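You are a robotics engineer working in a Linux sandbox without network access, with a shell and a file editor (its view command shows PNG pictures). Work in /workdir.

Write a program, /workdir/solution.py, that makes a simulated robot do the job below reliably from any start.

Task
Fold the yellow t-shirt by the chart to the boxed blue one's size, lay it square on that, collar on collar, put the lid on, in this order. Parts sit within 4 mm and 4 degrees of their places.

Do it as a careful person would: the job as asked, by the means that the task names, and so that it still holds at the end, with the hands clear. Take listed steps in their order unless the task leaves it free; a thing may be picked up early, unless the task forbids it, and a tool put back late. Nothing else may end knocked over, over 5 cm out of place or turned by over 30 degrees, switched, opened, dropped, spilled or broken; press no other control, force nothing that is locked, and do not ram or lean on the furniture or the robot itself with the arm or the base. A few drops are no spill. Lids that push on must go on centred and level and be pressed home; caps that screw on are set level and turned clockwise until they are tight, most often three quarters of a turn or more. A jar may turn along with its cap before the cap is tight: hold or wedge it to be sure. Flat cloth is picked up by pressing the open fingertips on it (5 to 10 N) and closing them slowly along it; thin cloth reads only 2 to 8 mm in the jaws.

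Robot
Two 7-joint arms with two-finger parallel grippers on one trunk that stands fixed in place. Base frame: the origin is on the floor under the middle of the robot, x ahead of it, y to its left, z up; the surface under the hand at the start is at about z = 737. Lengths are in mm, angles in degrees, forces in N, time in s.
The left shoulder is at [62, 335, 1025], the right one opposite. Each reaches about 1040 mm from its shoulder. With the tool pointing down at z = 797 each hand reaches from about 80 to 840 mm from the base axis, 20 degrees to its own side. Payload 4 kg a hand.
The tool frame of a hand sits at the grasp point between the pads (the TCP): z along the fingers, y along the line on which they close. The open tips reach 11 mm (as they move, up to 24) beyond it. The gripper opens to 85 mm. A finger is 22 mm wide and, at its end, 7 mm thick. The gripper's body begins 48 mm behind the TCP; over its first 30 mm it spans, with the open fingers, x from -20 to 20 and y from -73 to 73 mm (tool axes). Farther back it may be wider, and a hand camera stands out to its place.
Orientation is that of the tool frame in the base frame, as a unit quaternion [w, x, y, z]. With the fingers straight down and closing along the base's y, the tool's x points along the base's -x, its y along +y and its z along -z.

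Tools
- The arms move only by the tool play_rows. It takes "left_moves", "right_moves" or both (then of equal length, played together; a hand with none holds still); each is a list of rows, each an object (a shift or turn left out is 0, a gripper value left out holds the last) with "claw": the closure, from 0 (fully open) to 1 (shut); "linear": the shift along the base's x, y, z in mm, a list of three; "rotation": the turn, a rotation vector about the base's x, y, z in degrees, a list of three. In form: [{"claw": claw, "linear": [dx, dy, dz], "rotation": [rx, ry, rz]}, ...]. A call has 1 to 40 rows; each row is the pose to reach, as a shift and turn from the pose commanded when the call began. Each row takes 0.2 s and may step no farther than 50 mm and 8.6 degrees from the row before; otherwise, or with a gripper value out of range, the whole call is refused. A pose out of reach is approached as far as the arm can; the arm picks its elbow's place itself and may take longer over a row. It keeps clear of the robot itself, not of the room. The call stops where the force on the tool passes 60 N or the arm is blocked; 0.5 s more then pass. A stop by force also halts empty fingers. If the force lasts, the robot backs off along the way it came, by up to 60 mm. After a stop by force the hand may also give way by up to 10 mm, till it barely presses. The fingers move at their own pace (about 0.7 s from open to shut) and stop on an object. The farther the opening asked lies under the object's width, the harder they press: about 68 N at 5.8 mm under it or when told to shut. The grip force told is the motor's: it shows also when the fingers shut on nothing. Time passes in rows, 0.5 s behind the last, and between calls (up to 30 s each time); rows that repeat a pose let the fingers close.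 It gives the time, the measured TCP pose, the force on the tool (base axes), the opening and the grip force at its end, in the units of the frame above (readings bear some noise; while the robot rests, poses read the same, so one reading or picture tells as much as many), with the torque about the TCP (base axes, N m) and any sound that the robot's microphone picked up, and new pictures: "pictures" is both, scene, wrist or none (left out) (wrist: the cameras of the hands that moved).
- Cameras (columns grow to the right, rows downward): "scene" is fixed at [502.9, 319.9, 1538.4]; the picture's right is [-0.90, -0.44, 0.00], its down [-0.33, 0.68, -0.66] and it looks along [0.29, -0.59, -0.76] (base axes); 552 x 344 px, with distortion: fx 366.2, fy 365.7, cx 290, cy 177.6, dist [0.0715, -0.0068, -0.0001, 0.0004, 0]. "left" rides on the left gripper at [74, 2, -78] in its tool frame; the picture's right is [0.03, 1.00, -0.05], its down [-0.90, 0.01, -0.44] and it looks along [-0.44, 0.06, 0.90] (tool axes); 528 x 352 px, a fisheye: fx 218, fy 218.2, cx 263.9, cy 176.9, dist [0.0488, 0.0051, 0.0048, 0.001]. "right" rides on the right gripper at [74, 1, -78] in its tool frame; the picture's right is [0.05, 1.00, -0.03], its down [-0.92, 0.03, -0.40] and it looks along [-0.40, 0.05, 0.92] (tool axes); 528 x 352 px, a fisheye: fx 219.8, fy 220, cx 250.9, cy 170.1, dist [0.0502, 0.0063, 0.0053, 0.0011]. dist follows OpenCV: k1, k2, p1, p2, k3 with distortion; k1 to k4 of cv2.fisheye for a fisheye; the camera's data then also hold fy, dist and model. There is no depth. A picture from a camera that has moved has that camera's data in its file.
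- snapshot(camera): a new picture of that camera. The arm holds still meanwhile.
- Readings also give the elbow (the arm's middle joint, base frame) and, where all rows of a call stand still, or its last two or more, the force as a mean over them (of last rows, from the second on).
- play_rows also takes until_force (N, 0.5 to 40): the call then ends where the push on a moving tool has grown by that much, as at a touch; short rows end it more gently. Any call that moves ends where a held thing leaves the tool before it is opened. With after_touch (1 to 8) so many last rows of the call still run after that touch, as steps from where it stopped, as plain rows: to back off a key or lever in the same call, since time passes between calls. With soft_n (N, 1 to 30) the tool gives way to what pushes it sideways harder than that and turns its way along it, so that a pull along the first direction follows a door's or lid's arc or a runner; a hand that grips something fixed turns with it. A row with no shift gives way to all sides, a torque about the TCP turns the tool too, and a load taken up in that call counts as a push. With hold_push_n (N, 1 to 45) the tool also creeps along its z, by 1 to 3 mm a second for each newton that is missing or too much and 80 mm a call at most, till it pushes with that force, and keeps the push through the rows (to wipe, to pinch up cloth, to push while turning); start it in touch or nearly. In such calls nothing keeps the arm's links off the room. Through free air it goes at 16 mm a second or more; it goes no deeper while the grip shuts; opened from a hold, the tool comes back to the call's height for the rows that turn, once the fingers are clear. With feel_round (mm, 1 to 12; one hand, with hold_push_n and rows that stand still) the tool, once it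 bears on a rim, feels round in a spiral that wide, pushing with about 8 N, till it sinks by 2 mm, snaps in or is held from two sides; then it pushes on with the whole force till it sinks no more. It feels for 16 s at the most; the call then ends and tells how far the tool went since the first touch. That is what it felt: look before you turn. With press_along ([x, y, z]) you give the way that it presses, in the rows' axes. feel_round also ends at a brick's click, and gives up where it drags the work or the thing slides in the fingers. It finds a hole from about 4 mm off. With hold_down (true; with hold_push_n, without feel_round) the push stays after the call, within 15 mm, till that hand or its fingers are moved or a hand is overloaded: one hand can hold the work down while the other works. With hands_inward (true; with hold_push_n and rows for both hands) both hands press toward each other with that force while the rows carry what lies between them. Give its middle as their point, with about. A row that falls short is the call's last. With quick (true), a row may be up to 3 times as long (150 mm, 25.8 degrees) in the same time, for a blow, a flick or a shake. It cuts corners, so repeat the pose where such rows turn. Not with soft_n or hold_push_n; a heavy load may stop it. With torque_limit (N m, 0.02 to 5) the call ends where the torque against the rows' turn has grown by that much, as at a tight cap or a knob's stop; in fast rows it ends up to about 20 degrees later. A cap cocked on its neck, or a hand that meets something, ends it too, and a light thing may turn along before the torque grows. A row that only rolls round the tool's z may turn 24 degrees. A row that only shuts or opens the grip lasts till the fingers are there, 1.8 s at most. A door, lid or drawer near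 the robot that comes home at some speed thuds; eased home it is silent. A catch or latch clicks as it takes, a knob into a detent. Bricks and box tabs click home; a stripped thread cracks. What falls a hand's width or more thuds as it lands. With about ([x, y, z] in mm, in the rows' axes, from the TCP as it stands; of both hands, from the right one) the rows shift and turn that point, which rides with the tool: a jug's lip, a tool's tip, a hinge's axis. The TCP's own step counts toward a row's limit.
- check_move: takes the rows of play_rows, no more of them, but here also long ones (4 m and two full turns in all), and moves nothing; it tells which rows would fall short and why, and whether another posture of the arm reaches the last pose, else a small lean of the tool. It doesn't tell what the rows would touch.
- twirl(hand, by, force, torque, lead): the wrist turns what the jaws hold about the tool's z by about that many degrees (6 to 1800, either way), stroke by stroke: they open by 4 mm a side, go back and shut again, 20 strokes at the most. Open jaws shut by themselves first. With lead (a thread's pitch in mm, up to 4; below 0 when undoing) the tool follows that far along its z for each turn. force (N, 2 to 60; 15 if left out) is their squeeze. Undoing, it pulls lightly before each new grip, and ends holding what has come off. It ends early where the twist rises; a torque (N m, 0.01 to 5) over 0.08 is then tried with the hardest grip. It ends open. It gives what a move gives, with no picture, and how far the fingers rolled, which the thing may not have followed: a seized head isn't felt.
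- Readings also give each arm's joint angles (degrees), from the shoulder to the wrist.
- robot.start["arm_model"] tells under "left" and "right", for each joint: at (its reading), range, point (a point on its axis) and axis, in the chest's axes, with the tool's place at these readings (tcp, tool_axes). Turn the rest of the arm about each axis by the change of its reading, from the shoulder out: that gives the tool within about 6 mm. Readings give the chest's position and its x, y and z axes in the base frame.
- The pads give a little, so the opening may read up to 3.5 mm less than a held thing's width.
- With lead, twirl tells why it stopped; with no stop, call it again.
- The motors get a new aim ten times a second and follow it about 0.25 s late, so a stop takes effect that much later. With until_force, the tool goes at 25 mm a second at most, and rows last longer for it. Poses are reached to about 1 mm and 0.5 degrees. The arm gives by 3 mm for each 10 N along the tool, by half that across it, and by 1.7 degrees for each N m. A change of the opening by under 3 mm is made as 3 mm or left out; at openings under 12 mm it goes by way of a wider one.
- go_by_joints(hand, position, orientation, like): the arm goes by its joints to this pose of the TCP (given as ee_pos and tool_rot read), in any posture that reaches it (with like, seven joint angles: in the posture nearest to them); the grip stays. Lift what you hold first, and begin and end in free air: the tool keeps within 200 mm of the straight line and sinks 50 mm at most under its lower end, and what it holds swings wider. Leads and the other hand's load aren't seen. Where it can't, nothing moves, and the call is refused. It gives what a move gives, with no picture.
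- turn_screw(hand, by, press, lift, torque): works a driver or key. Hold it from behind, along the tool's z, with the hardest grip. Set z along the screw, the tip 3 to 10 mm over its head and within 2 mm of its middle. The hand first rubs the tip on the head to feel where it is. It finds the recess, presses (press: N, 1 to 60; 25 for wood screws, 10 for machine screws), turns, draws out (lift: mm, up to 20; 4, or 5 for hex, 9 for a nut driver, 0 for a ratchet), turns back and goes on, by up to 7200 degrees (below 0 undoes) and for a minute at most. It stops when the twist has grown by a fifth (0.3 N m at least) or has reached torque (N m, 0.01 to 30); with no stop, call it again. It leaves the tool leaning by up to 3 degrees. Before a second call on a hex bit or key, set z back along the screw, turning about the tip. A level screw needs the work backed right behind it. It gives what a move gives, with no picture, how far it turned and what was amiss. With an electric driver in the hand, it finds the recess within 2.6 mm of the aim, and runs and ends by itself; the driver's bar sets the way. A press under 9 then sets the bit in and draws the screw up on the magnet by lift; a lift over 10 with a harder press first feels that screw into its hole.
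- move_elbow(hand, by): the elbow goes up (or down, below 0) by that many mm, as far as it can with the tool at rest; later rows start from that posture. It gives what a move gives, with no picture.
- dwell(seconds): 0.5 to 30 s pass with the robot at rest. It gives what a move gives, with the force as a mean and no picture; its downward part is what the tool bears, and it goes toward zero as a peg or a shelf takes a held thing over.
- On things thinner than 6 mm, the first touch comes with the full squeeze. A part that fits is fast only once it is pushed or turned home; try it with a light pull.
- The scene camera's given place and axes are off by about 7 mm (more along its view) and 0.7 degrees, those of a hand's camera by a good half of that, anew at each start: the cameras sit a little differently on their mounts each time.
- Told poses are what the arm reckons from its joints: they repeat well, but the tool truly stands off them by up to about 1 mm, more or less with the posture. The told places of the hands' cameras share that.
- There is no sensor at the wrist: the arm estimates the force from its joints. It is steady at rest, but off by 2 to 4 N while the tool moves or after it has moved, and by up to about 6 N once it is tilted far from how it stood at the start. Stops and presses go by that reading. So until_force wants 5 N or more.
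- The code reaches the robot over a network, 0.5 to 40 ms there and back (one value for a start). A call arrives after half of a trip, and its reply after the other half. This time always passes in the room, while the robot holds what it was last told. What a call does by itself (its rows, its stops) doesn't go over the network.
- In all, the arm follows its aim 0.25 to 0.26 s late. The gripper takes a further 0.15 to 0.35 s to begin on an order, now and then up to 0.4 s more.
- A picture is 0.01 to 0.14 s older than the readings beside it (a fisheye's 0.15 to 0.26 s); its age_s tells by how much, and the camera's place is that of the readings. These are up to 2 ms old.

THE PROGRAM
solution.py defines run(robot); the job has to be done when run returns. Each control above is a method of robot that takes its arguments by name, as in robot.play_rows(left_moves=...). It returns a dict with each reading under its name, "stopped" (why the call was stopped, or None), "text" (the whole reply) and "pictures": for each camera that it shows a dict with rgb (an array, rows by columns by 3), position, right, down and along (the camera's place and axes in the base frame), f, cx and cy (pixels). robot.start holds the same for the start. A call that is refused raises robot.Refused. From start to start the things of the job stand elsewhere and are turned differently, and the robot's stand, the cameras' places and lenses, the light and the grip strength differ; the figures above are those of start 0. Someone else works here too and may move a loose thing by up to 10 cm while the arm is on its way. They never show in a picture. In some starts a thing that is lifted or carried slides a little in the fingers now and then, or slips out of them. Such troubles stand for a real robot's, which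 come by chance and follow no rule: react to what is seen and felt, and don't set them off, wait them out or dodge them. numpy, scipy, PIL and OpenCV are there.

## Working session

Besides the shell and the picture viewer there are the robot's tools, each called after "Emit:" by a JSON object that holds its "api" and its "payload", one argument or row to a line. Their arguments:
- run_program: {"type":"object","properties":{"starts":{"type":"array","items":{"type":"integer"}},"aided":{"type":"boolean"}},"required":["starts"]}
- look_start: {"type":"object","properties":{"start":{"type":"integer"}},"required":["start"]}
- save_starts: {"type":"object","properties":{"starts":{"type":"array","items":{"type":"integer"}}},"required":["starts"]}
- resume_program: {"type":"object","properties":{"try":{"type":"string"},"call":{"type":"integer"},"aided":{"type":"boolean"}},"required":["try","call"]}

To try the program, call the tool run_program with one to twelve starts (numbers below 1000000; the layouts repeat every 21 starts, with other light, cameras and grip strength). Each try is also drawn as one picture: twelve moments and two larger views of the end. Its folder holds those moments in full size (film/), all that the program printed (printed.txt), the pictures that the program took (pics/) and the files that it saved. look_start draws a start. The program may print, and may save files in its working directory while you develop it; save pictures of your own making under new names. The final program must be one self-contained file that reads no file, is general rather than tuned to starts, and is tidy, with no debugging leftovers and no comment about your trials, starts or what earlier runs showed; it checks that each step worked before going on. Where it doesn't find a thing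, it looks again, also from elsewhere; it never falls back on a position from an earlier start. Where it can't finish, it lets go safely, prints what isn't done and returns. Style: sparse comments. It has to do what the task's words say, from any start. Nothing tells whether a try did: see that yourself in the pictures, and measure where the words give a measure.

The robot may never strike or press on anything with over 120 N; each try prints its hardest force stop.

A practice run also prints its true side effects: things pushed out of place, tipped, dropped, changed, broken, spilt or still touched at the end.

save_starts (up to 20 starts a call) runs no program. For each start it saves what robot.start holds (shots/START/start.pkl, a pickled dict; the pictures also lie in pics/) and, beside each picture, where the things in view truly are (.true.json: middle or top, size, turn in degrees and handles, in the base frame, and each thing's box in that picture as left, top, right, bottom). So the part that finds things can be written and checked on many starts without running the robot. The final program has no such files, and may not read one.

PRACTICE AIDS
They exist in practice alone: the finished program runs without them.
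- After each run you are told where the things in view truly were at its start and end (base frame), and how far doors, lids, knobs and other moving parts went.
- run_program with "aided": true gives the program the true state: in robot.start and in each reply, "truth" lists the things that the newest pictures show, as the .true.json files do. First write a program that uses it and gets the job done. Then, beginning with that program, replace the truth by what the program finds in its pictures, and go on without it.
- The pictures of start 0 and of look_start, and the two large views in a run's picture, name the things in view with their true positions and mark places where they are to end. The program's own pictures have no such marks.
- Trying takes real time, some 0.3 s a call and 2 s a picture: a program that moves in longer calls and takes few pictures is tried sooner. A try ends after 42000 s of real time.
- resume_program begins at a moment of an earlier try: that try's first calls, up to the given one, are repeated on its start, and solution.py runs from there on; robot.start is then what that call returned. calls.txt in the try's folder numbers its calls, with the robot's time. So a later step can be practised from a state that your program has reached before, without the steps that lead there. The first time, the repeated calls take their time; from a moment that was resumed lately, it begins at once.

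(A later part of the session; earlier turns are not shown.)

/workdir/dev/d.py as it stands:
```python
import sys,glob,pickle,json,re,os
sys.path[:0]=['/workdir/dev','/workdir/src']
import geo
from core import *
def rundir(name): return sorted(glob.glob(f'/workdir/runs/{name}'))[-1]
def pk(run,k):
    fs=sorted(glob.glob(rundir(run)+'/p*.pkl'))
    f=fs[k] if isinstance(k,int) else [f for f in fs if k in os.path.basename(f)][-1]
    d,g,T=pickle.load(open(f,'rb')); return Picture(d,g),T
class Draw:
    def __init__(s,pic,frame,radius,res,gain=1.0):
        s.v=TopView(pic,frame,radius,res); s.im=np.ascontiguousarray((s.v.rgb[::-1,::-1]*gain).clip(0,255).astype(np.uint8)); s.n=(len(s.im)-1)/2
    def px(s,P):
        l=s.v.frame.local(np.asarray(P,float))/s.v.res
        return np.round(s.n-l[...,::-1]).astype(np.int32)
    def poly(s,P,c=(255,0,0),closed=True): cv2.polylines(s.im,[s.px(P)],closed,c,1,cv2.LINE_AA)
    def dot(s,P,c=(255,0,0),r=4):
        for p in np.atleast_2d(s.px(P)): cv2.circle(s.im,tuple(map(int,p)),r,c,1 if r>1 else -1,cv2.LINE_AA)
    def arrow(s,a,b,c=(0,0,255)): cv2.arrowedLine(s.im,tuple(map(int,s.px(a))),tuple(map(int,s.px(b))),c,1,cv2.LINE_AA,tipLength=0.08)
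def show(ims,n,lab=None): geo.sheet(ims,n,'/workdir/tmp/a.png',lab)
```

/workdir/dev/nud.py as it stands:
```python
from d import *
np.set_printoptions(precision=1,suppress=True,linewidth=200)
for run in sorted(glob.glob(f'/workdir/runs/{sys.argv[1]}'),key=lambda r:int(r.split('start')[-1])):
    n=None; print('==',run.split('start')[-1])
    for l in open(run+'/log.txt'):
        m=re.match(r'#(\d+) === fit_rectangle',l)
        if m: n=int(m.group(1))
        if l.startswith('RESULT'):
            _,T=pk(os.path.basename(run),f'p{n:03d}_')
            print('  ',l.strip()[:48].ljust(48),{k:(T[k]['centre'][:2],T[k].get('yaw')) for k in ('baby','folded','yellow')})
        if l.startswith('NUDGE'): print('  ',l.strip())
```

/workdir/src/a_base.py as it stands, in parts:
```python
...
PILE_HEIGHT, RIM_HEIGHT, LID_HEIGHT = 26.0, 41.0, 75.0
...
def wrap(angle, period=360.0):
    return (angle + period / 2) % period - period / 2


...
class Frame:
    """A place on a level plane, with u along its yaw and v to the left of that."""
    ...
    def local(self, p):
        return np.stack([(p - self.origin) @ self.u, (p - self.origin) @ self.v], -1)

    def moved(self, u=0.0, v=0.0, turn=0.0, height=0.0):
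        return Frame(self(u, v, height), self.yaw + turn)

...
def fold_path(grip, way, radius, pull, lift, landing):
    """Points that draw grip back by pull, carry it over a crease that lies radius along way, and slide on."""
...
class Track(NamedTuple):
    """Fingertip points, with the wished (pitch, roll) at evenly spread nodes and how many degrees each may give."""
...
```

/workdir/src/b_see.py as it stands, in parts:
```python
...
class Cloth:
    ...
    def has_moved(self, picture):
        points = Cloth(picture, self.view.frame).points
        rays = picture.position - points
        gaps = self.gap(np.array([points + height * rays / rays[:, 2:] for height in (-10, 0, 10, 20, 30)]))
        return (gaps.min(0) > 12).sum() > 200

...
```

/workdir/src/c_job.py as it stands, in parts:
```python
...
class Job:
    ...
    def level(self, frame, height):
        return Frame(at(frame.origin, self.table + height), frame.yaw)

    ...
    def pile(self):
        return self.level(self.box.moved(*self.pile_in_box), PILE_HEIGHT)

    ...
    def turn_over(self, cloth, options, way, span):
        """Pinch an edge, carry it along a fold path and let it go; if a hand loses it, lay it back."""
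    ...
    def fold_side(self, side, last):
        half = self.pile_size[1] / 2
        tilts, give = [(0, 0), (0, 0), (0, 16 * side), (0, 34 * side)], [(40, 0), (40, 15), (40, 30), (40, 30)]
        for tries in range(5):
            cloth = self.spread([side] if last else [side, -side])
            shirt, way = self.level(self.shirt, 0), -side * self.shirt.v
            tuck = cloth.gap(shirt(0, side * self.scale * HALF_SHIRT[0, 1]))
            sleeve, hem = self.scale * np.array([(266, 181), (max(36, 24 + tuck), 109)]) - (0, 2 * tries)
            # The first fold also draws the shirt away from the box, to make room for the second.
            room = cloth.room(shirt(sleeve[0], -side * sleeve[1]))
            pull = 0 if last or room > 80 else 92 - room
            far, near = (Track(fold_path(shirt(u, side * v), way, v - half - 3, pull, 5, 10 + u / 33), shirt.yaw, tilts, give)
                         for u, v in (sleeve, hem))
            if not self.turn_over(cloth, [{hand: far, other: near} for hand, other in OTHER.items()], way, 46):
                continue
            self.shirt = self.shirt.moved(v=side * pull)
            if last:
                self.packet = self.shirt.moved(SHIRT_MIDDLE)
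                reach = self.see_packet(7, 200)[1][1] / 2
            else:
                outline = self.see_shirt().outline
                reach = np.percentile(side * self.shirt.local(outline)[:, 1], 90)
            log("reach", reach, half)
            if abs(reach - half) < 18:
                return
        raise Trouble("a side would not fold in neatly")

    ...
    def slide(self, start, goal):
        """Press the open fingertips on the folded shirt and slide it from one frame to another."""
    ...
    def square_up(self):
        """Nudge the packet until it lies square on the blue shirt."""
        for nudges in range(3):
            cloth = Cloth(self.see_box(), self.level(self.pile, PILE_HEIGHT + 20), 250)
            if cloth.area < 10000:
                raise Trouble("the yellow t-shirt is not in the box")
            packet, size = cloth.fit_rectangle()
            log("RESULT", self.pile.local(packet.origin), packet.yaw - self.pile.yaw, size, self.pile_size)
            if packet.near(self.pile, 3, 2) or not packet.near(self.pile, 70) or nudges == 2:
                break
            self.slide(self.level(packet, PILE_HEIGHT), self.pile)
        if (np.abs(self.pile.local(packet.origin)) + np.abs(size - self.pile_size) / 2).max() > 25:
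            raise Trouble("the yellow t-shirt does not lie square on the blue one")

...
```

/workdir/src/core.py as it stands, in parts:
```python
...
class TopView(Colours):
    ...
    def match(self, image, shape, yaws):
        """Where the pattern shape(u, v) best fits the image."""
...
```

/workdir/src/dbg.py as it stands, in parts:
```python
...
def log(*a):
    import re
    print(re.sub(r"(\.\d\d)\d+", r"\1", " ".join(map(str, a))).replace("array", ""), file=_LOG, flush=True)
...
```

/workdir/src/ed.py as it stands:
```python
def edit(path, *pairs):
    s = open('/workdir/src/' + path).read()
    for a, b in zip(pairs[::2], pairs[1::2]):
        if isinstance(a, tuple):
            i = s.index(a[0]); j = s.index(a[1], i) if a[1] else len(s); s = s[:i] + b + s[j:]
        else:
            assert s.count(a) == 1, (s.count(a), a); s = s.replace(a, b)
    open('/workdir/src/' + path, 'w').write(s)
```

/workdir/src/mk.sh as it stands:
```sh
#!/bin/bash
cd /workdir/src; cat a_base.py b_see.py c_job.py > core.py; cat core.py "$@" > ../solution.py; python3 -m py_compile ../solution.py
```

```bash
cd /workdir; python3 dev/nud.py '026_*'; python3 dev/strip.py '026_*'; python3 dev/rep.py '026_*'
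```

```text
== 3
   RESULT [-2.2  2.5] 0.88 [178.6 160. ] [162.3 155 {'baby': ([418.0, -563.0], -113.0), 'folded': ([416.0, -563.0], None), 'yellow': ([403.0, -555.0], None)}
   RESULT [-3.   2.6] 0.44 [175.9 158.6] [162.3 155 {'baby': ([418.0, -563.0], -113.0), 'folded': ([416.0, -563.0], None), 'yellow': ([403.0, -555.0], None)}
   RESULT [-2.8  2.3] 0.22 [175.6 158.3] [162.3 155 {'baby': ([418.0, -563.0], -113.0), 'folded': ([416.0, -563.0], None), 'yellow': ([403.0, -556.0], None)}
== 4
   RESULT [1.1 2.7] 1.90 [166.3 136.3] [160.  151.5 {'baby': ([750.0, -182.0], -95.0), 'folded': ([748.0, -183.0], None), 'yellow': ([738.0, -181.0], None)}
== 5
   RESULT [-1.9  0.1] 0.85 [165.3 138.4] [157.1 149 {'baby': ([679.0, -297.0], -106.0), 'folded': ([677.0, -298.0], None), 'yellow': ([666.0, -292.0], None)}
== 6
   RESULT [-3.4 -0.4] 0.30 [163.6 167. ] [156.9 150 {'baby': ([683.0, -262.0], -93.0), 'folded': ([681.0, -263.0], None), 'yellow': ([669.0, -263.0], None)}
   RESULT [-3.1 -0.3] 0.49 [162.1 166.2] [156.9 150 {'baby': ([683.0, -262.0], -93.0), 'folded': ([681.0, -263.0], None), 'yellow': ([669.0, -263.0], None)}
   RESULT [-3.1 -0.4] 0.75 [162.5 166.1] [156.9 150 {'baby': ([683.0, -262.0], -93.0), 'folded': ([681.0, -263.0], None), 'yellow': ([670.0, -263.0], None)}
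== 7
   RESULT [-1.5  0.4] -2.44 [175.7 153.5] [159.9 15 {'baby': ([397.0, -583.0], -127.0), 'folded': ([395.0, -582.0], None), 'yellow': ([387.0, -575.0], None)}
   RESULT [-1.9 -0.3] -2.36 [175.  151.5] [159.9 15 {'baby': ([397.0, -583.0], -127.0), 'folded': ([394.0, -582.0], None), 'yellow': ([387.0, -575.0], None)}
   RESULT [-1.6 -0.2] -2.24 [174.4 151.5] [159.9 15 {'baby': ([397.0, -583.0], -127.0), 'folded': ([395.0, -582.0], None), 'yellow': ([387.0, -575.0], None)}
== 9
   RESULT [ 4.  -2.4] -1.90 [175.2 175.1] [164.2 15 {'baby': ([626.0, -374.0], -89.0), 'folded': ([624.0, -375.0], None), 'yellow': ([618.0, -371.0], None)}
   RESULT [ 2.9 -2.3] -1.64 [176.3 173.9] [164.2 15 {'baby': ([626.0, -374.0], -89.0), 'folded': ([624.0, -375.0], None), 'yellow': ([616.0, -371.0], None)}
   RESULT [ 1.8 -2. ] -1.84 [177.5 173.8] [164.2 15 {'baby': ([626.0, -374.0], -89.0), 'folded': ([624.0, -374.0], None), 'yellow': ([616.0, -370.0], None)}
== 11
   RESULT [0.5 0.1] -4.36 [175.1 159.7] [163.2 154. {'baby': ([438.0, -544.0], -131.0), 'folded': ([436.0, -544.0], None), 'yellow': ([428.0, -536.0], None)}
   RESULT [-0.6 -0.8] -3.12 [172.8 158.4] [163.2 15 {'baby': ([438.0, -544.0], -131.0), 'folded': ([436.0, -544.0], None), 'yellow': ([427.0, -536.0], None)}
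   RESULT [-0.7 -0.3] -2.91 [172.7 159.2] [163.2 15 {'baby': ([438.0, -544.0], -131.0), 'folded': ([436.0, -544.0], None), 'yellow': ([428.0, -536.0], None)}
== 14
   RESULT [0.3 7.3] 0.20 [167.1 144. ] [160.5 154.3 {'baby': ([643.0, -332.0], -58.0), 'folded': ([642.0, -334.0], None), 'yellow': ([632.0, -334.0], None)}
   RESULT [-0.6  4.9] -0.23 [165.5 143.2] [160.5 15 {'baby': ([643.0, -332.0], -58.0), 'folded': ([643.0, -334.0], None), 'yellow': ([632.0, -336.0], None)}
   RESULT [-0.9  4. ] 0.23 [165.3 142.6] [160.5 154 {'baby': ([643.0, -332.0], -58.0), 'folded': ([643.0, -335.0], None), 'yellow': ([632.0, -336.0], None)}
== 16
   RESULT [ 1.2 -0.1] -4.48 [173.6 141.6] [157.5 14 {'baby': ([618.0, -315.0], -105.0), 'folded': ([616.0, -315.0], None), 'yellow': ([605.0, -311.0], None)}
   RESULT [-0.3 -0.3] -2.88 [172.5 140. ] [157.5 14 {'baby': ([618.0, -315.0], -105.0), 'folded': ([616.0, -315.0], None), 'yellow': ([604.0, -310.0], None)}
   RESULT [-0.8  0.3] -2.23 [172.  140.1] [157.5 14 {'baby': ([618.0, -315.0], -105.0), 'folded': ([616.0, -315.0], None), 'yellow': ([604.0, -310.0], None)}
== 19
   RESULT [ 2.7 -0.3] -5.86 [168.9 140.3] [161.6 15 {'baby': ([398.0, -593.0], -118.0), 'folded': ([396.0, -593.0], None), 'yellow': ([390.0, -587.0], None)}
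   RESULT [ 1.2 -0.1] -5.62 [167.2 141.1] [161.6 15 {'baby': ([398.0, -593.0], -118.0), 'folded': ([395.0, -592.0], None), 'yellow': ([389.0, -586.0], None)}
   RESULT [0.6 0.3] -4.92 [166.3 142. ] [161.6 153. {'baby': ([398.0, -593.0], -118.0), 'folded': ([395.0, -592.0], None), 'yellow': ([388.0, -586.0], None)}
== 23
   RESULT [3.6 2.8] -0.18 [162.7 158. ] [161.7 153. {'baby': ([753.0, -283.0], -72.0), 'folded': ([752.0, -285.0], None), 'yellow': ([745.0, -286.0], None)}
   RESULT [1.7 0.3] -0.56 [161.2 159.3] [161.7 153. {'baby': ([753.0, -283.0], -72.0), 'folded': ([752.0, -285.0], None), 'yellow': ([744.0, -288.0], None)}
== 25
   RESULT [3.3 7.2] -1.58 [172.1 154.6] [157.4 149. {'baby': ([750.0, -182.0], -95.0), 'folded': ([748.0, -183.0], None), 'yellow': ([741.0, -175.0], None)}
   RESULT [1.2 4.7] -1.91 [169.4 152. ] [157.4 149. {'baby': ([750.0, -182.0], -95.0), 'folded': ([748.0, -183.0], None), 'yellow': ([739.0, -178.0], None)}
   RESULT [0.  3.4] -1.94 [169.  151.1] [157.4 149. {'baby': ([750.0, -182.0], -95.0), 'folded': ([748.0, -183.0], None), 'yellow': ([738.0, -179.0], None)}
026_start3   first [  -1   -5   -7] width [   0   -4   -8] mid-neck [  -6   -6   -6] hem corners [ -40   28] [[32, 35], [-37, -22]]
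026_start4   first [  -1   -1   -5] width [   0   -6  -14] mid-neck [   1    2   -0] hem corners [ -29   34] [[15, 38], [-37, -25]]
026_start5   first [  -2   -6   -8] width [  -5   -9  -19] mid-neck [   1    1   -0] hem corners [ -30   21] [[-3, 22], [-3, 16]]
026_start6   first [   6    8    6] width [   6   10    8] mid-neck [   1    1    2] hem corners [ -42   32] [[5, 30], [-55, 19]]
026_start7   first [   1    1    5] width [  -4   -4   -0] mid-neck [   2    2    2] hem corners [ -31   21] [[32, 35], [-34, -21]]
026_start9   first [  15    1   -5] width [  16   -0   -8] mid-neck [   2   -2   -6] hem corners [ -37   55] [[-11, 20], [-46, 11]]
026_start11  first [   4   -4   -8] width [   8   -4   -8] mid-neck [  -6   -4   -6] hem corners [ -36   35] [[32, 35], [-36, -21]]
026_start14  first [  -0   -4   -4] width [  -0   -8  -12] mid-neck [  -2   -2    0] hem corners [ -33   34] [[-1, 25], [-53, 14]]
026_start16  first [  -2   -4   -2] width [  -6  -10  -18] mid-neck [   5    5    5] hem corners [ -23   19] [[-5, 20], [-50, 12]]
026_start19  first [  -4   -6   -8] width [  -5   -9  -17] mid-neck [  -1   -1   -3] hem corners [ -25   25] [[32, 35], [-37, -23]]
026_start23  first [   0    6    6] width [   1    1    1] mid-neck [  10   12   10] hem corners [ -39   47] [[0, 27], [-56, 23]]
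026_start25  first [   0   -4   -2] width [   4   -6   -6] mid-neck [   4    3    3] hem corners [ -33   30] [[15, 38], [-37, -26]]
[   1   -1   -3    1   -4   -9    1    1    0] [   5    4    5    6    5    8    4    4    5]
== 3 strokes 0 pinch 3 turn 3 slides 3 clamps 1 lidgrips 1 moved 0 | reach 74.66 77.96 | reach 76.45 77.96 | inhand [-0.7 -1.1] -0.28 -0.38 | SEAT 4.13 77.17 ['LID [-0.1 -0.1] -0.04']
       {'strip': [347.6, 152.9], 'packet': [172.0, 159.9], 'box': [175.6, 158.3]}
       truth in box: mid [-17.   1.] corners [ 64.  85. -81.  80. -96. -70.  73. -71.] neck [ 78. -14.] hem [ 69.  71.  53. -58.] top 58.0 blue [-2. -1.]
== 4 strokes 0 pinch 3 turn 3 slides 1 clamps 1 lidgrips 3 moved 3 | reach 75.39 75.76 | reach 73.55 75.76 | inhand [0.5 0.1] -0.00 -1.66 | SEAT 2.95 80.77 ['LID [1.2 0.1] 0.01']
      #140 [1084s t=225.9] move_lid:1029 stop=stopped in row 5 (right hand): the held thing left the tool; the commanded pose is now the measured one
       {'strip': [335.4, 147.1], 'packet': [162.2, 144.4], 'box': [166.3, 136.3]}
       truth in box: mid [-12.  -0.] corners [-77.  67. -76. -72.  76. -65.  77.  62.] neck [78.  4.] hem [ 84.  45.  78. -56.] top 63.0 blue [-2. -1.]
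== 5 strokes 1 pinch 3 turn 3 slides 1 clamps 1 lidgrips 1 moved 0 | reach 70.42 74.65 | reach 69.37 74.65 | inhand [ 0.5 -1. ] -0.19 -1.56 | SEAT 2.25 77.17 ['LID [ 0.8 -0.7] -0.34']
       {'strip': [335.6, 138.8], 'packet': [163.8, 142.8], 'box': [165.3, 138.4]}
       truth in box: mid [-14.   1.] corners [-81.  71. -87. -71.  66. -78.  71.  73.] neck [75. -1.] hem [ 74.  37.  75. -38.] top 64.0 blue [-2. -2.]
== 6 strokes 1 pinch 3 turn 3 slides 3 clamps 1 lidgrips 1 moved 0 | reach 82.34 75.05 | reach 79.17 75.05 | inhand [-0.9  1.1] 0.06 0.66 | SEAT 4.58 77.77 ['LID [0.6 0.2] -0.06']
       {'strip': [335.5, 158.3], 'packet': [164.6, 162.5], 'box': [162.5, 166.1]}
       truth in box: mid [-13.  -2.] corners [ 69.  88. -78.  79. -85. -80.  76. -77.] neck [ 74. -11.] hem [ 77.  63.  81. -61.] top 61.0 blue [-2. -1.]
== 7 strokes 1 pinch 3 turn 3 slides 3 clamps 1 lidgrips 1 moved 0 | reach 78.51 76.06 | reach 75.99 76.06 | inhand [ 0.5 -1. ] -0.42 -1.44 | SEAT 3.15 82.50 ['LID [ 0.3 -0.5] -0.13']
       {'strip': [341.9, 152.0], 'packet': [164.9, 153.7], 'box': [174.4, 151.5]}
       truth in box: mid [-13.   0.] corners [-84.  76. -89. -67.  66. -77.  74.  70.] neck [79. -5.] hem [ 74.  38.  69. -52.] top 61.0 blue [-2. -0.]
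== 9 strokes 0 pinch 3 turn 3 slides 3 clamps 1 lidgrips 1 moved 0 | reach 85.19 78.23 | reach 79.71 78.23 | inhand [ 0.3 -0.1] 0.11 -1.82 | SEAT 2.49 80.17 ['LID [ 1.7 -0.4] -0.03']
       {'strip': [349.0, 159.4], 'packet': [173.1, 171.0], 'box': [177.5, 173.8]}
       truth in box: mid [-10.   4.] corners [ 76.  80. -76.  84. -81. -74.  65. -92.] neck [85.  2.] hem [ 80.  62.  70. -86.] top 62.0 blue [-2.  0.]
== 11 strokes 1 pinch 3 turn 3 slides 3 clamps 1 lidgrips 1 moved 0 | reach 76.14 77.24 | reach 76.20 77.24 | inhand [-0.6 -0.6] -0.14 -0.66 | SEAT 3.81 76.02 ['LID [ 1.  -0.3] -0.00']
       {'strip': [345.5, 152.4], 'packet': [171.0, 160.9], 'box': [172.7, 159.2]}
       truth in box: mid [-13.  -1.] corners [-72.  72. -86. -73.  69. -83.  91.  55.] neck [76. -4.] hem [ 91.  55.  76. -68.] top 60.0 blue [-2. -1.]
== 14 strokes 0 pinch 3 turn 3 slides 3 clamps 1 lidgrips 2 moved 0 | reach 76.06 77.17 | reach 73.92 77.17 | inhand [ 0.8 -0.3] 0.22 -0.33 | SEAT 3.70 78.65 ['LID [ 0.7 -0.6] 0.24']
       {'strip': [340.0, 147.8], 'packet': [168.1, 150.1], 'box': [165.3, 142.6]}
       truth in box: mid [-11.   2.] corners [ 77.  64. -75.  71. -83. -67.  78. -60.] neck [76. -3.] hem [ 82.  29.  74. -39.] top 67.0 blue [-2. -3.]
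== 16 strokes 0 pinch 3 turn 3 slides 3 clamps 1 lidgrips 1 moved 0 | reach 72.40 74.91 | reach 69.81 74.91 | inhand [ 0.3 -0.2] -0.04 -2.07 | SEAT 2.44 77.37 ['LID [ 1.  -0.1] 0.05']
       {'strip': [339.8, 139.6], 'packet': [162.7, 145.8], 'box': [172.0, 140.1]}
       truth in box: mid [-15.   1.] corners [-82.  76. -89. -65.  81. -57.  82.  62.] neck [81.  3.] hem [ 71.  27.  55. -42.] top 62.0 blue [-2. -1.]
== 19 strokes 0 pinch 3 turn 3 slides 3 clamps 1 lidgrips 1 moved 0 | reach 72.02 76.63 | reach 72.32 76.63 | inhand [-0.8 -1.6] -0.36 0.13 | SEAT 4.46 79.56 ['LID [-0.3 -0.2] -0.36']
       {'strip': [341.1, 144.6], 'packet': [166.1, 147.6], 'box': [166.3, 142.0]}
       truth in box: mid [-12.   1.] corners [ 73.  68. -74.  76. -85. -66.  67. -80.] neck [76. -9.] hem [ 80.  24.  76. -57.] top 59.0 blue [-3. -1.]
== 23 strokes 1 pinch 3 turn 3 slides 2 clamps 1 lidgrips 2 moved 0 | reach 83.56 76.74 | reach 78.25 76.74 | inhand [ 1.  -0.2] -0.17 -0.18 | SEAT 3.43 81.07 ['LID [1.  0.1] 0.11']
      #134 [1137s t=225.8] move_lid:1029 stop=stopped in row 5 (right hand): the held thing left the tool; the commanded pose is now the measured one
       {'strip': [338.7, 156.5], 'packet': [161.7, 162.8], 'box': [161.2, 159.3]}
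       truth in box: mid [-10.  -2.] corners [ 97.  59. -70.  72. -78. -76.  79. -68.] neck [70.  3.] hem [ 97.  44.  81. -62.] top 64.0 blue [-2. -2.]
== 25 strokes 0 pinch 3 turn 3 slides 3 clamps 1 lidgrips 1 moved 0 | reach 74.13 74.82 | reach 74.11 74.82 | inhand [ 1.1 -0.4] 0.19 -3.01 | SEAT 2.00 79.57 ['LID [2.7 0.2] -0.04']
       {'strip': [337.8, 148.2], 'packet': [161.3, 155.4], 'box': [169.0, 151.1]}
       truth in box: mid [-12.   2.] corners [-75.  80. -88. -69.  61. -80.  83.  69.] neck [80.  5.] hem [ 85.  56.  70. -48.] top 58.0 blue [-2. -1.]
```

```bash
cd /workdir/src; cat > /tmp/e.py <<'EOF'
import sys; sys.path.insert(0,'/workdir/src')
from ed import edit
edit('b_see.py', "for height in (-10, 0, 10, 20, 30)]))", "for height in range(-10, 51, 10)]))")
EOF
python3 /tmp/e.py; ./mk.sh dbg.py; cd ..; time python3 dev/t_moved.py '025_start4' '026_start4' '026_start25' '026_start9' '026_start16'; grep -n "has_moved\|fit_rect\|reach\|gaps\|>>>" runs/026_start4/log.txt | head -60
```

```text
025_start4 181/0 0/0 0/0 0/0 0/0 0/0 0/0 0/0
026_start4 218/0 208/0 217/0 191/0 0/0 0/0
026_start25 0/0 0/0 0/0
026_start9 0/0 0/0 0/0
026_start16 0/0 0/0 0/0
1:#0 >>> survey
32:#16 >>> calibrate
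57:#28 >>> fold_side
58:#28 >>> spread
64:gaps [ 2.3  1.   0.1  1.3 28.3  4.4  0.3  2.3]
73:#36 === has_moved -> True
74:#36 >>> spread
83:gaps [ 2.7  1.7  1.   1.8 29.5  5.9  1.   2.2]
92:#45 === has_moved -> True
93:#45 >>> spread
102:gaps [ 3.7  1.2  0.5  1.6 29.4  6.   1.3  1.7]
111:#54 === has_moved -> True
112:#54 >>> spread
121:gaps [ 2.5  1.4  0.9  1.2 29.5  5.9  1.1  3.2]
130:#63 === has_moved -> False
131:#63 === has_moved -> False
152:reach 75.39 75.76
154:#71 >>> fold_side
155:#71 >>> spread
161:gaps [26.5  5.2  0.8  2.5]
170:#79 === has_moved -> False
171:#79 === has_moved -> False
191:#87 === fit_rectangle -> (F([675.4 183.  752.5], 4.7), ([335.4, 147.1]))
192:reach 73.55 75.76
194:#87 >>> fold_hem
199:#90 === fit_rectangle -> (F([675.3 183.2 752.5], 4.8), ([336.2, 146.8]))
207:#95 === has_moved -> False
208:#95 === has_moved -> False
222:#99 >>> lay_in
231:#103 >>> pick_up
236:#106 === fit_rectangle -> (F([581.1 172.5 759.5], 5.7), ([162.2, 144.4]))
239:#106 >>> slide
254:#113 === fit_rectangle -> (F([517.7  71.  759.5], 4.8), ([152.9, 143.1]))
257:#113 >>> clamp
277:#123 >>> square_up
285:#127 === fit_rectangle -> (F([ 745.5 -180.   791.5], -3.3), ([166.3, 136.3]))
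289:#127 >>> put_lid_on
304:#133 >>> grip_lid
335:#149 >>> grip_lid
369:#166 >>> grip_lid
real	0m7.287s
user	0m7.424s
sys	0m0.224s
```

View /workdir/tmp/a.png

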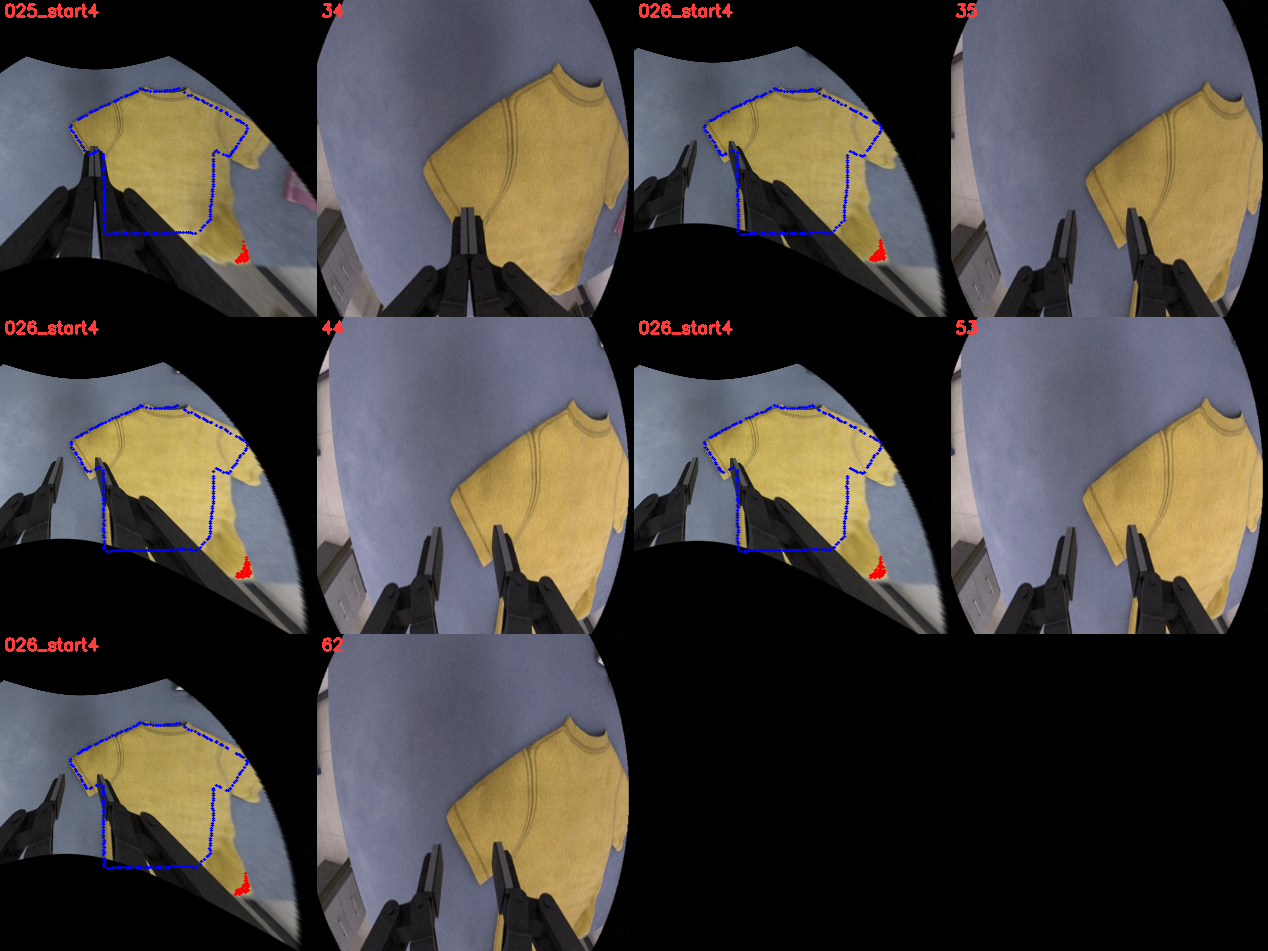

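```bash
cd /workdir; cat > dev/nud.py <<'EOF'
from d import *
np.set_printoptions(precision=0,suppress=True,linewidth=200,formatter={'float':lambda x:'%4.0f'%x})
nums=lambda l:[float(x) for x in re.findall(r'-?\d+\.\d*',l)]
for g in sys.argv[1:]:
  for run in sorted(glob.glob(f'/workdir/runs/{g}'),key=lambda r:int(r.split('start')[-1])):
    n=None; print('==',os.path.basename(run)); F=None
    for l in open(run+'/log.txt'):
        m=re.match(r'#(\d+) === fit_rectangle',l)
        if m: n=int(m.group(1)); v=nums(l)
        if l.startswith('RESULT'):
            _,T=pk(os.path.basename(run),f'p{n:03d}_'); Y=T['yellow']
            F=F or Frame(T['baby']['centre'],v[3]+wrap(T['baby']['yaw']-v[3],90))
            print('  ',l.strip()[6:40].ljust(36),'neck',F.local(np.array(Y['neck'])),'hem',F.local(np.array(Y['own_corners'][:2])).ravel(),'corners',F.local(np.array(Y['corners'])).ravel(),'blue',F.local(np.array(T['folded']['centre'])))
print(T['yellow'],T['folded'])
EOF
python3 dev/nud.py '026_*'
```

```text
== 026_start3
    [-2.2  2.5] 0.88 [178.6 160. ] [1   neck [  78  -12] hem [  69   73   54  -56] corners [  65   86  -83   80  -96  -70   89  -56] blue [  -2   -1]
    [-3.   2.6] 0.44 [175.9 158.6] [1   neck [  77  -13] hem [  69   71   52  -57] corners [  65   85  -81   81  -97  -71   74  -71] blue [  -2   -1]
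    [-2.8  2.3] 0.22 [175.6 158.3] [1   neck [  78  -14] hem [  69   71   53  -58] corners [  64   85  -81   80  -96  -70   73  -71] blue [  -2   -1]
== 026_start4
    [1.1 2.7] 1.90 [166.3 136.3] [160   neck [  78    4] hem [  84   45   78  -56] corners [ -77   67  -76  -72   76  -65   77   62] blue [  -2   -1]
== 026_start5
    [-1.9  0.1] 0.85 [165.3 138.4] [1   neck [  75   -1] hem [  74   37   75  -38] corners [ -81   71  -87  -71   66  -78   71   73] blue [  -2   -2]
== 026_start6
    [-3.4 -0.4] 0.30 [163.6 167. ] [1   neck [  73  -12] hem [  78   68   82  -63] corners [  67   90  -79   79  -87  -80   76  -76] blue [  -2   -1]
    [-3.1 -0.3] 0.49 [162.1 166.2] [1   neck [  74  -11] hem [  77   64   81  -61] corners [  68   89  -79   79  -85  -80   76  -77] blue [  -2   -1]
    [-3.1 -0.4] 0.75 [162.5 166.1] [1   neck [  74  -11] hem [  77   63   81  -61] corners [  69   88  -78   79  -85  -80   76  -77] blue [  -2   -1]
== 026_start7
    [-1.5  0.4] -2.44 [175.7 153.5] [   neck [  79   -5] hem [  75   37   70  -53] corners [ -84   76  -90  -67   72  -74   77   69] blue [  -2   -0]
    [-1.9 -0.3] -2.36 [175.  151.5] [   neck [  79   -5] hem [  75   37   69  -52] corners [ -84   76  -89  -67   71  -73   75   69] blue [  -3   -1]
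    [-1.6 -0.2] -2.24 [174.4 151.5] [   neck [  79   -5] hem [  74   38   69  -52] corners [ -84   76  -89  -67   66  -77   74   70] blue [  -2   -0]
== 026_start9
    [ 4.  -2.4] -1.90 [175.2 175.1] [   neck [  87   -2] hem [  84   67   70  -90] corners [  79   84  -74   83  -80  -75   70  -90] blue [  -2   -1]
    [ 2.9 -2.3] -1.64 [176.3 173.9] [   neck [  85   -0] hem [  81   63   69  -87] corners [  77   81  -75   83  -81  -75   65  -92] blue [  -2   -1]
    [ 1.8 -2. ] -1.84 [177.5 173.8] [   neck [  85    2] hem [  80   62   70  -86] corners [  76   80  -76   84  -81  -74   65  -92] blue [  -2    0]
== 026_start11
    [0.5 0.1] -4.36 [175.1 159.7] [16   neck [  78   -9] hem [  93   53   75  -69] corners [ -71   74  -89  -70   68  -84   93   53] blue [  -2   -1]
    [-0.6 -0.8] -3.12 [172.8 158.4] [   neck [  76   -5] hem [  91   55   76  -68] corners [ -72   72  -87  -73   69  -83   91   55] blue [  -2   -1]
    [-0.7 -0.3] -2.91 [172.7 159.2] [   neck [  76   -4] hem [  91   55   76  -68] corners [ -72   72  -86  -73   69  -83   91   55] blue [  -2   -1]
== 026_start14
    [0.3 7.3] 0.20 [167.1 144. ] [160   neck [  78    1] hem [  84   33   75  -38] corners [  78   69  -76   75  -82  -65   79  -58] blue [  -2   -1]
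    [-0.6  4.9] -0.23 [165.5 143.2] [   neck [  76   -3] hem [  82   30   74  -39] corners [  77   65  -75   73  -83  -66   78  -60] blue [  -1   -2]
    [-0.9  4. ] 0.23 [165.3 142.6] [1   neck [  76   -3] hem [  82   29   74  -39] corners [  77   64  -75   71  -83  -67   78  -60] blue [  -2   -3]
== 026_start16
    [ 1.2 -0.1] -4.48 [173.6 141.6] [   neck [  82   -2] hem [  74   24   53  -43] corners [ -79   77  -90  -62   80  -62   87   57] blue [  -2   -1]
    [-0.3 -0.3] -2.88 [172.5 140. ] [   neck [  81    2] hem [  72   26   55  -42] corners [ -82   76  -89  -65   81  -58   83   61] blue [  -2   -1]
    [-0.8  0.3] -2.23 [172.  140.1] [   neck [  81    3] hem [  71   27   55  -42] corners [ -82   76  -89  -65   81  -57   82   62] blue [  -2   -1]
== 026_start19
    [ 2.7 -0.3] -5.86 [168.9 140.3] [   neck [  80  -13] hem [  83   20   75  -59] corners [  78   65  -71   76  -87  -63   68  -81] blue [  -2   -1]
    [ 1.2 -0.1] -5.62 [167.2 141.1] [   neck [  77  -10] hem [  80   23   76  -57] corners [  74   68  -73   76  -86  -65   68  -81] blue [  -3   -1]
    [0.6 0.3] -4.92 [166.3 142. ] [16   neck [  76   -9] hem [  80   24   76  -57] corners [  73   68  -74   76  -85  -66   67  -80] blue [  -3   -1]
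== 026_start23
    [3.6 2.8] -0.18 [162.7 158. ] [16   neck [  74    7] hem [  99   46   83  -61] corners [  99   61  -69   73  -76  -74   81  -66] blue [  -2   -2]
    [1.7 0.3] -0.56 [161.2 159.3] [16   neck [  70    3] hem [  97   44   81  -62] corners [  97   59  -70   72  -78  -76   79  -68] blue [  -2   -2]
== 026_start25
    [3.3 7.2] -1.58 [172.1 154.6] [15   neck [  85   11] hem [  87   56   72  -48] corners [ -73   82  -86  -66   62  -79   77   79] blue [  -2   -1]
    [1.2 4.7] -1.91 [169.4 152. ] [15   neck [  82    6] hem [  86   56   70  -48] corners [ -74   81  -87  -68   61  -80   84   69] blue [  -2   -1]
    [0.  3.4] -1.94 [169.  151.1] [15   neck [  80    5] hem [  85   56   70  -48] corners [ -75   80  -88  -69   61  -80   83   69] blue [  -2   -1]
{'name': 'yellow baby t-shirt', 'centre': [738.0, -179.0, 783.0], 'corners': [[682.0, -96.0, 791.0], [656.0, -243.0, 794.0], [804.0, -267.0, 779.0], [839.0, -121.0, 781.0]], 'top_z': 805.0, 'own_corners': [[840.0, -134.0, 788.0], [816.0, -236.0, 780.0], [751.0, -124.0, 783.0], [740.0, -224.0, 778.0]], 'lies_open': 0.28, 'neck': [830.0, -184.0, 781.0]} {'name': 'folded blue baby t-shirt', 'centre': [748.0, -183.0, 762.0], 'corners': [[664.0, -121.0, 757.0], [655.0, -229.0, 767.0], [832.0, -243.0, 768.0], [841.0, -131.0, 769.0]], 'top_z': 773.0}
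```

```bash
cd /workdir/src; cat > /tmp/e.py <<'EOF'
import sys; sys.path.insert(0,'/workdir/src')
from ed import edit
edit('c_job.py',
("            far, near = (Track(fold_path(shirt(u, side * v)", "            if not self.turn_over(cloth, [{hand: far"),
'''            # The hem end is folded a little narrower, as it ends up under the collar end.
            far, near = (Track(fold_path(shirt(u, side * v), way, v - crease, pull, 5, 10 + u / 33), shirt.yaw, tilts, give)
                         for u, v, crease in ((*sleeve, half + 6), (*hem, half + 1)))
''',
"            if packet.near(self.pile, 3, 2) or not packet.near(self.pile, 70) or nudges == 2:\n                break\n            self.slide(self.level(packet, PILE_HEIGHT), self.pile)\n",
'''            if packet.near(self.pile, 3.5, 2.5) or not packet.near(self.pile, 70) or nudges == 2:
                break
            error = np.r_[self.pile.local(packet.origin), packet.yaw - self.pile.yaw]
            # The soft packet springs back, so the fingers go a little past the place.
            self.slide(self.level(packet, PILE_HEIGHT), self.pile.moved(*-error.clip(-4, 4)))
''')
EOF
python3 /tmp/e.py
cat > mk.sh <<'EOF'
#!/bin/bash
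cd /workdir/src; cat a_base.py b_see.py c_job.py > core.py
if [ $# = 0 ]; then grep -v '^ *log(' core.py > ../solution.py; else cat core.py "$@" > ../solution.py; fi
python3 -m py_compile ../solution.py
EOF
./mk.sh dbg.py; ls ../shots | head -50; ls ../runs/026_start3 ../runs/026_start3/film
```

```text
0
1
10
11
12
13
14
15
16
17
18
19
2
20
21
22
23
24
25
26
27
28
29
3
30
31
32
33
34
35
36
37
38
39
4
5
6
7
8
9
../runs/026_start3:
calls.txt
film
film.png
log.txt
p000_left.pkl
p000_right.pkl
p000_scene.pkl
p004_right.pkl
p007_right.pkl
p013_right.pkl
p016_right.pkl
p019_right.pkl
p022_right.pkl
p025_right.pkl
p028_right.pkl
p031_right.pkl
p034_right.pkl
p038_left.pkl
p039_right.pkl
p047_right.pkl
p050_right.pkl
p054_left.pkl
p055_right.pkl
p063_right.pkl
p066_right.pkl
p070_left.pkl
p071_right.pkl
p079_right.pkl
p082_right.pkl
p089_right.pkl
p097_right.pkl
p103_right.pkl
p110_right.pkl
p117_right.pkl
p120_right.pkl
p123_right.pkl
p128_right.pkl
p133_right.pkl
p141_right.pkl
pics
printed.txt
solution.py
state000.pk
state019.pk
state031.pk
state047.pk
state063.pk
state075.pk
state079.pk
state082.pk
state089.pk
state099.pk
state103.pk
state110.pk
state117.pk
state123.pk

../runs/026_start3/film:
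00_0s.png
01_20s.png
02_32s.png
03_52s.png
04_68s.png
05_88s.png
06_104s.png
07_122s.png
08_145s.png
09_172s.png
10_193s.png
11_223s.png
```

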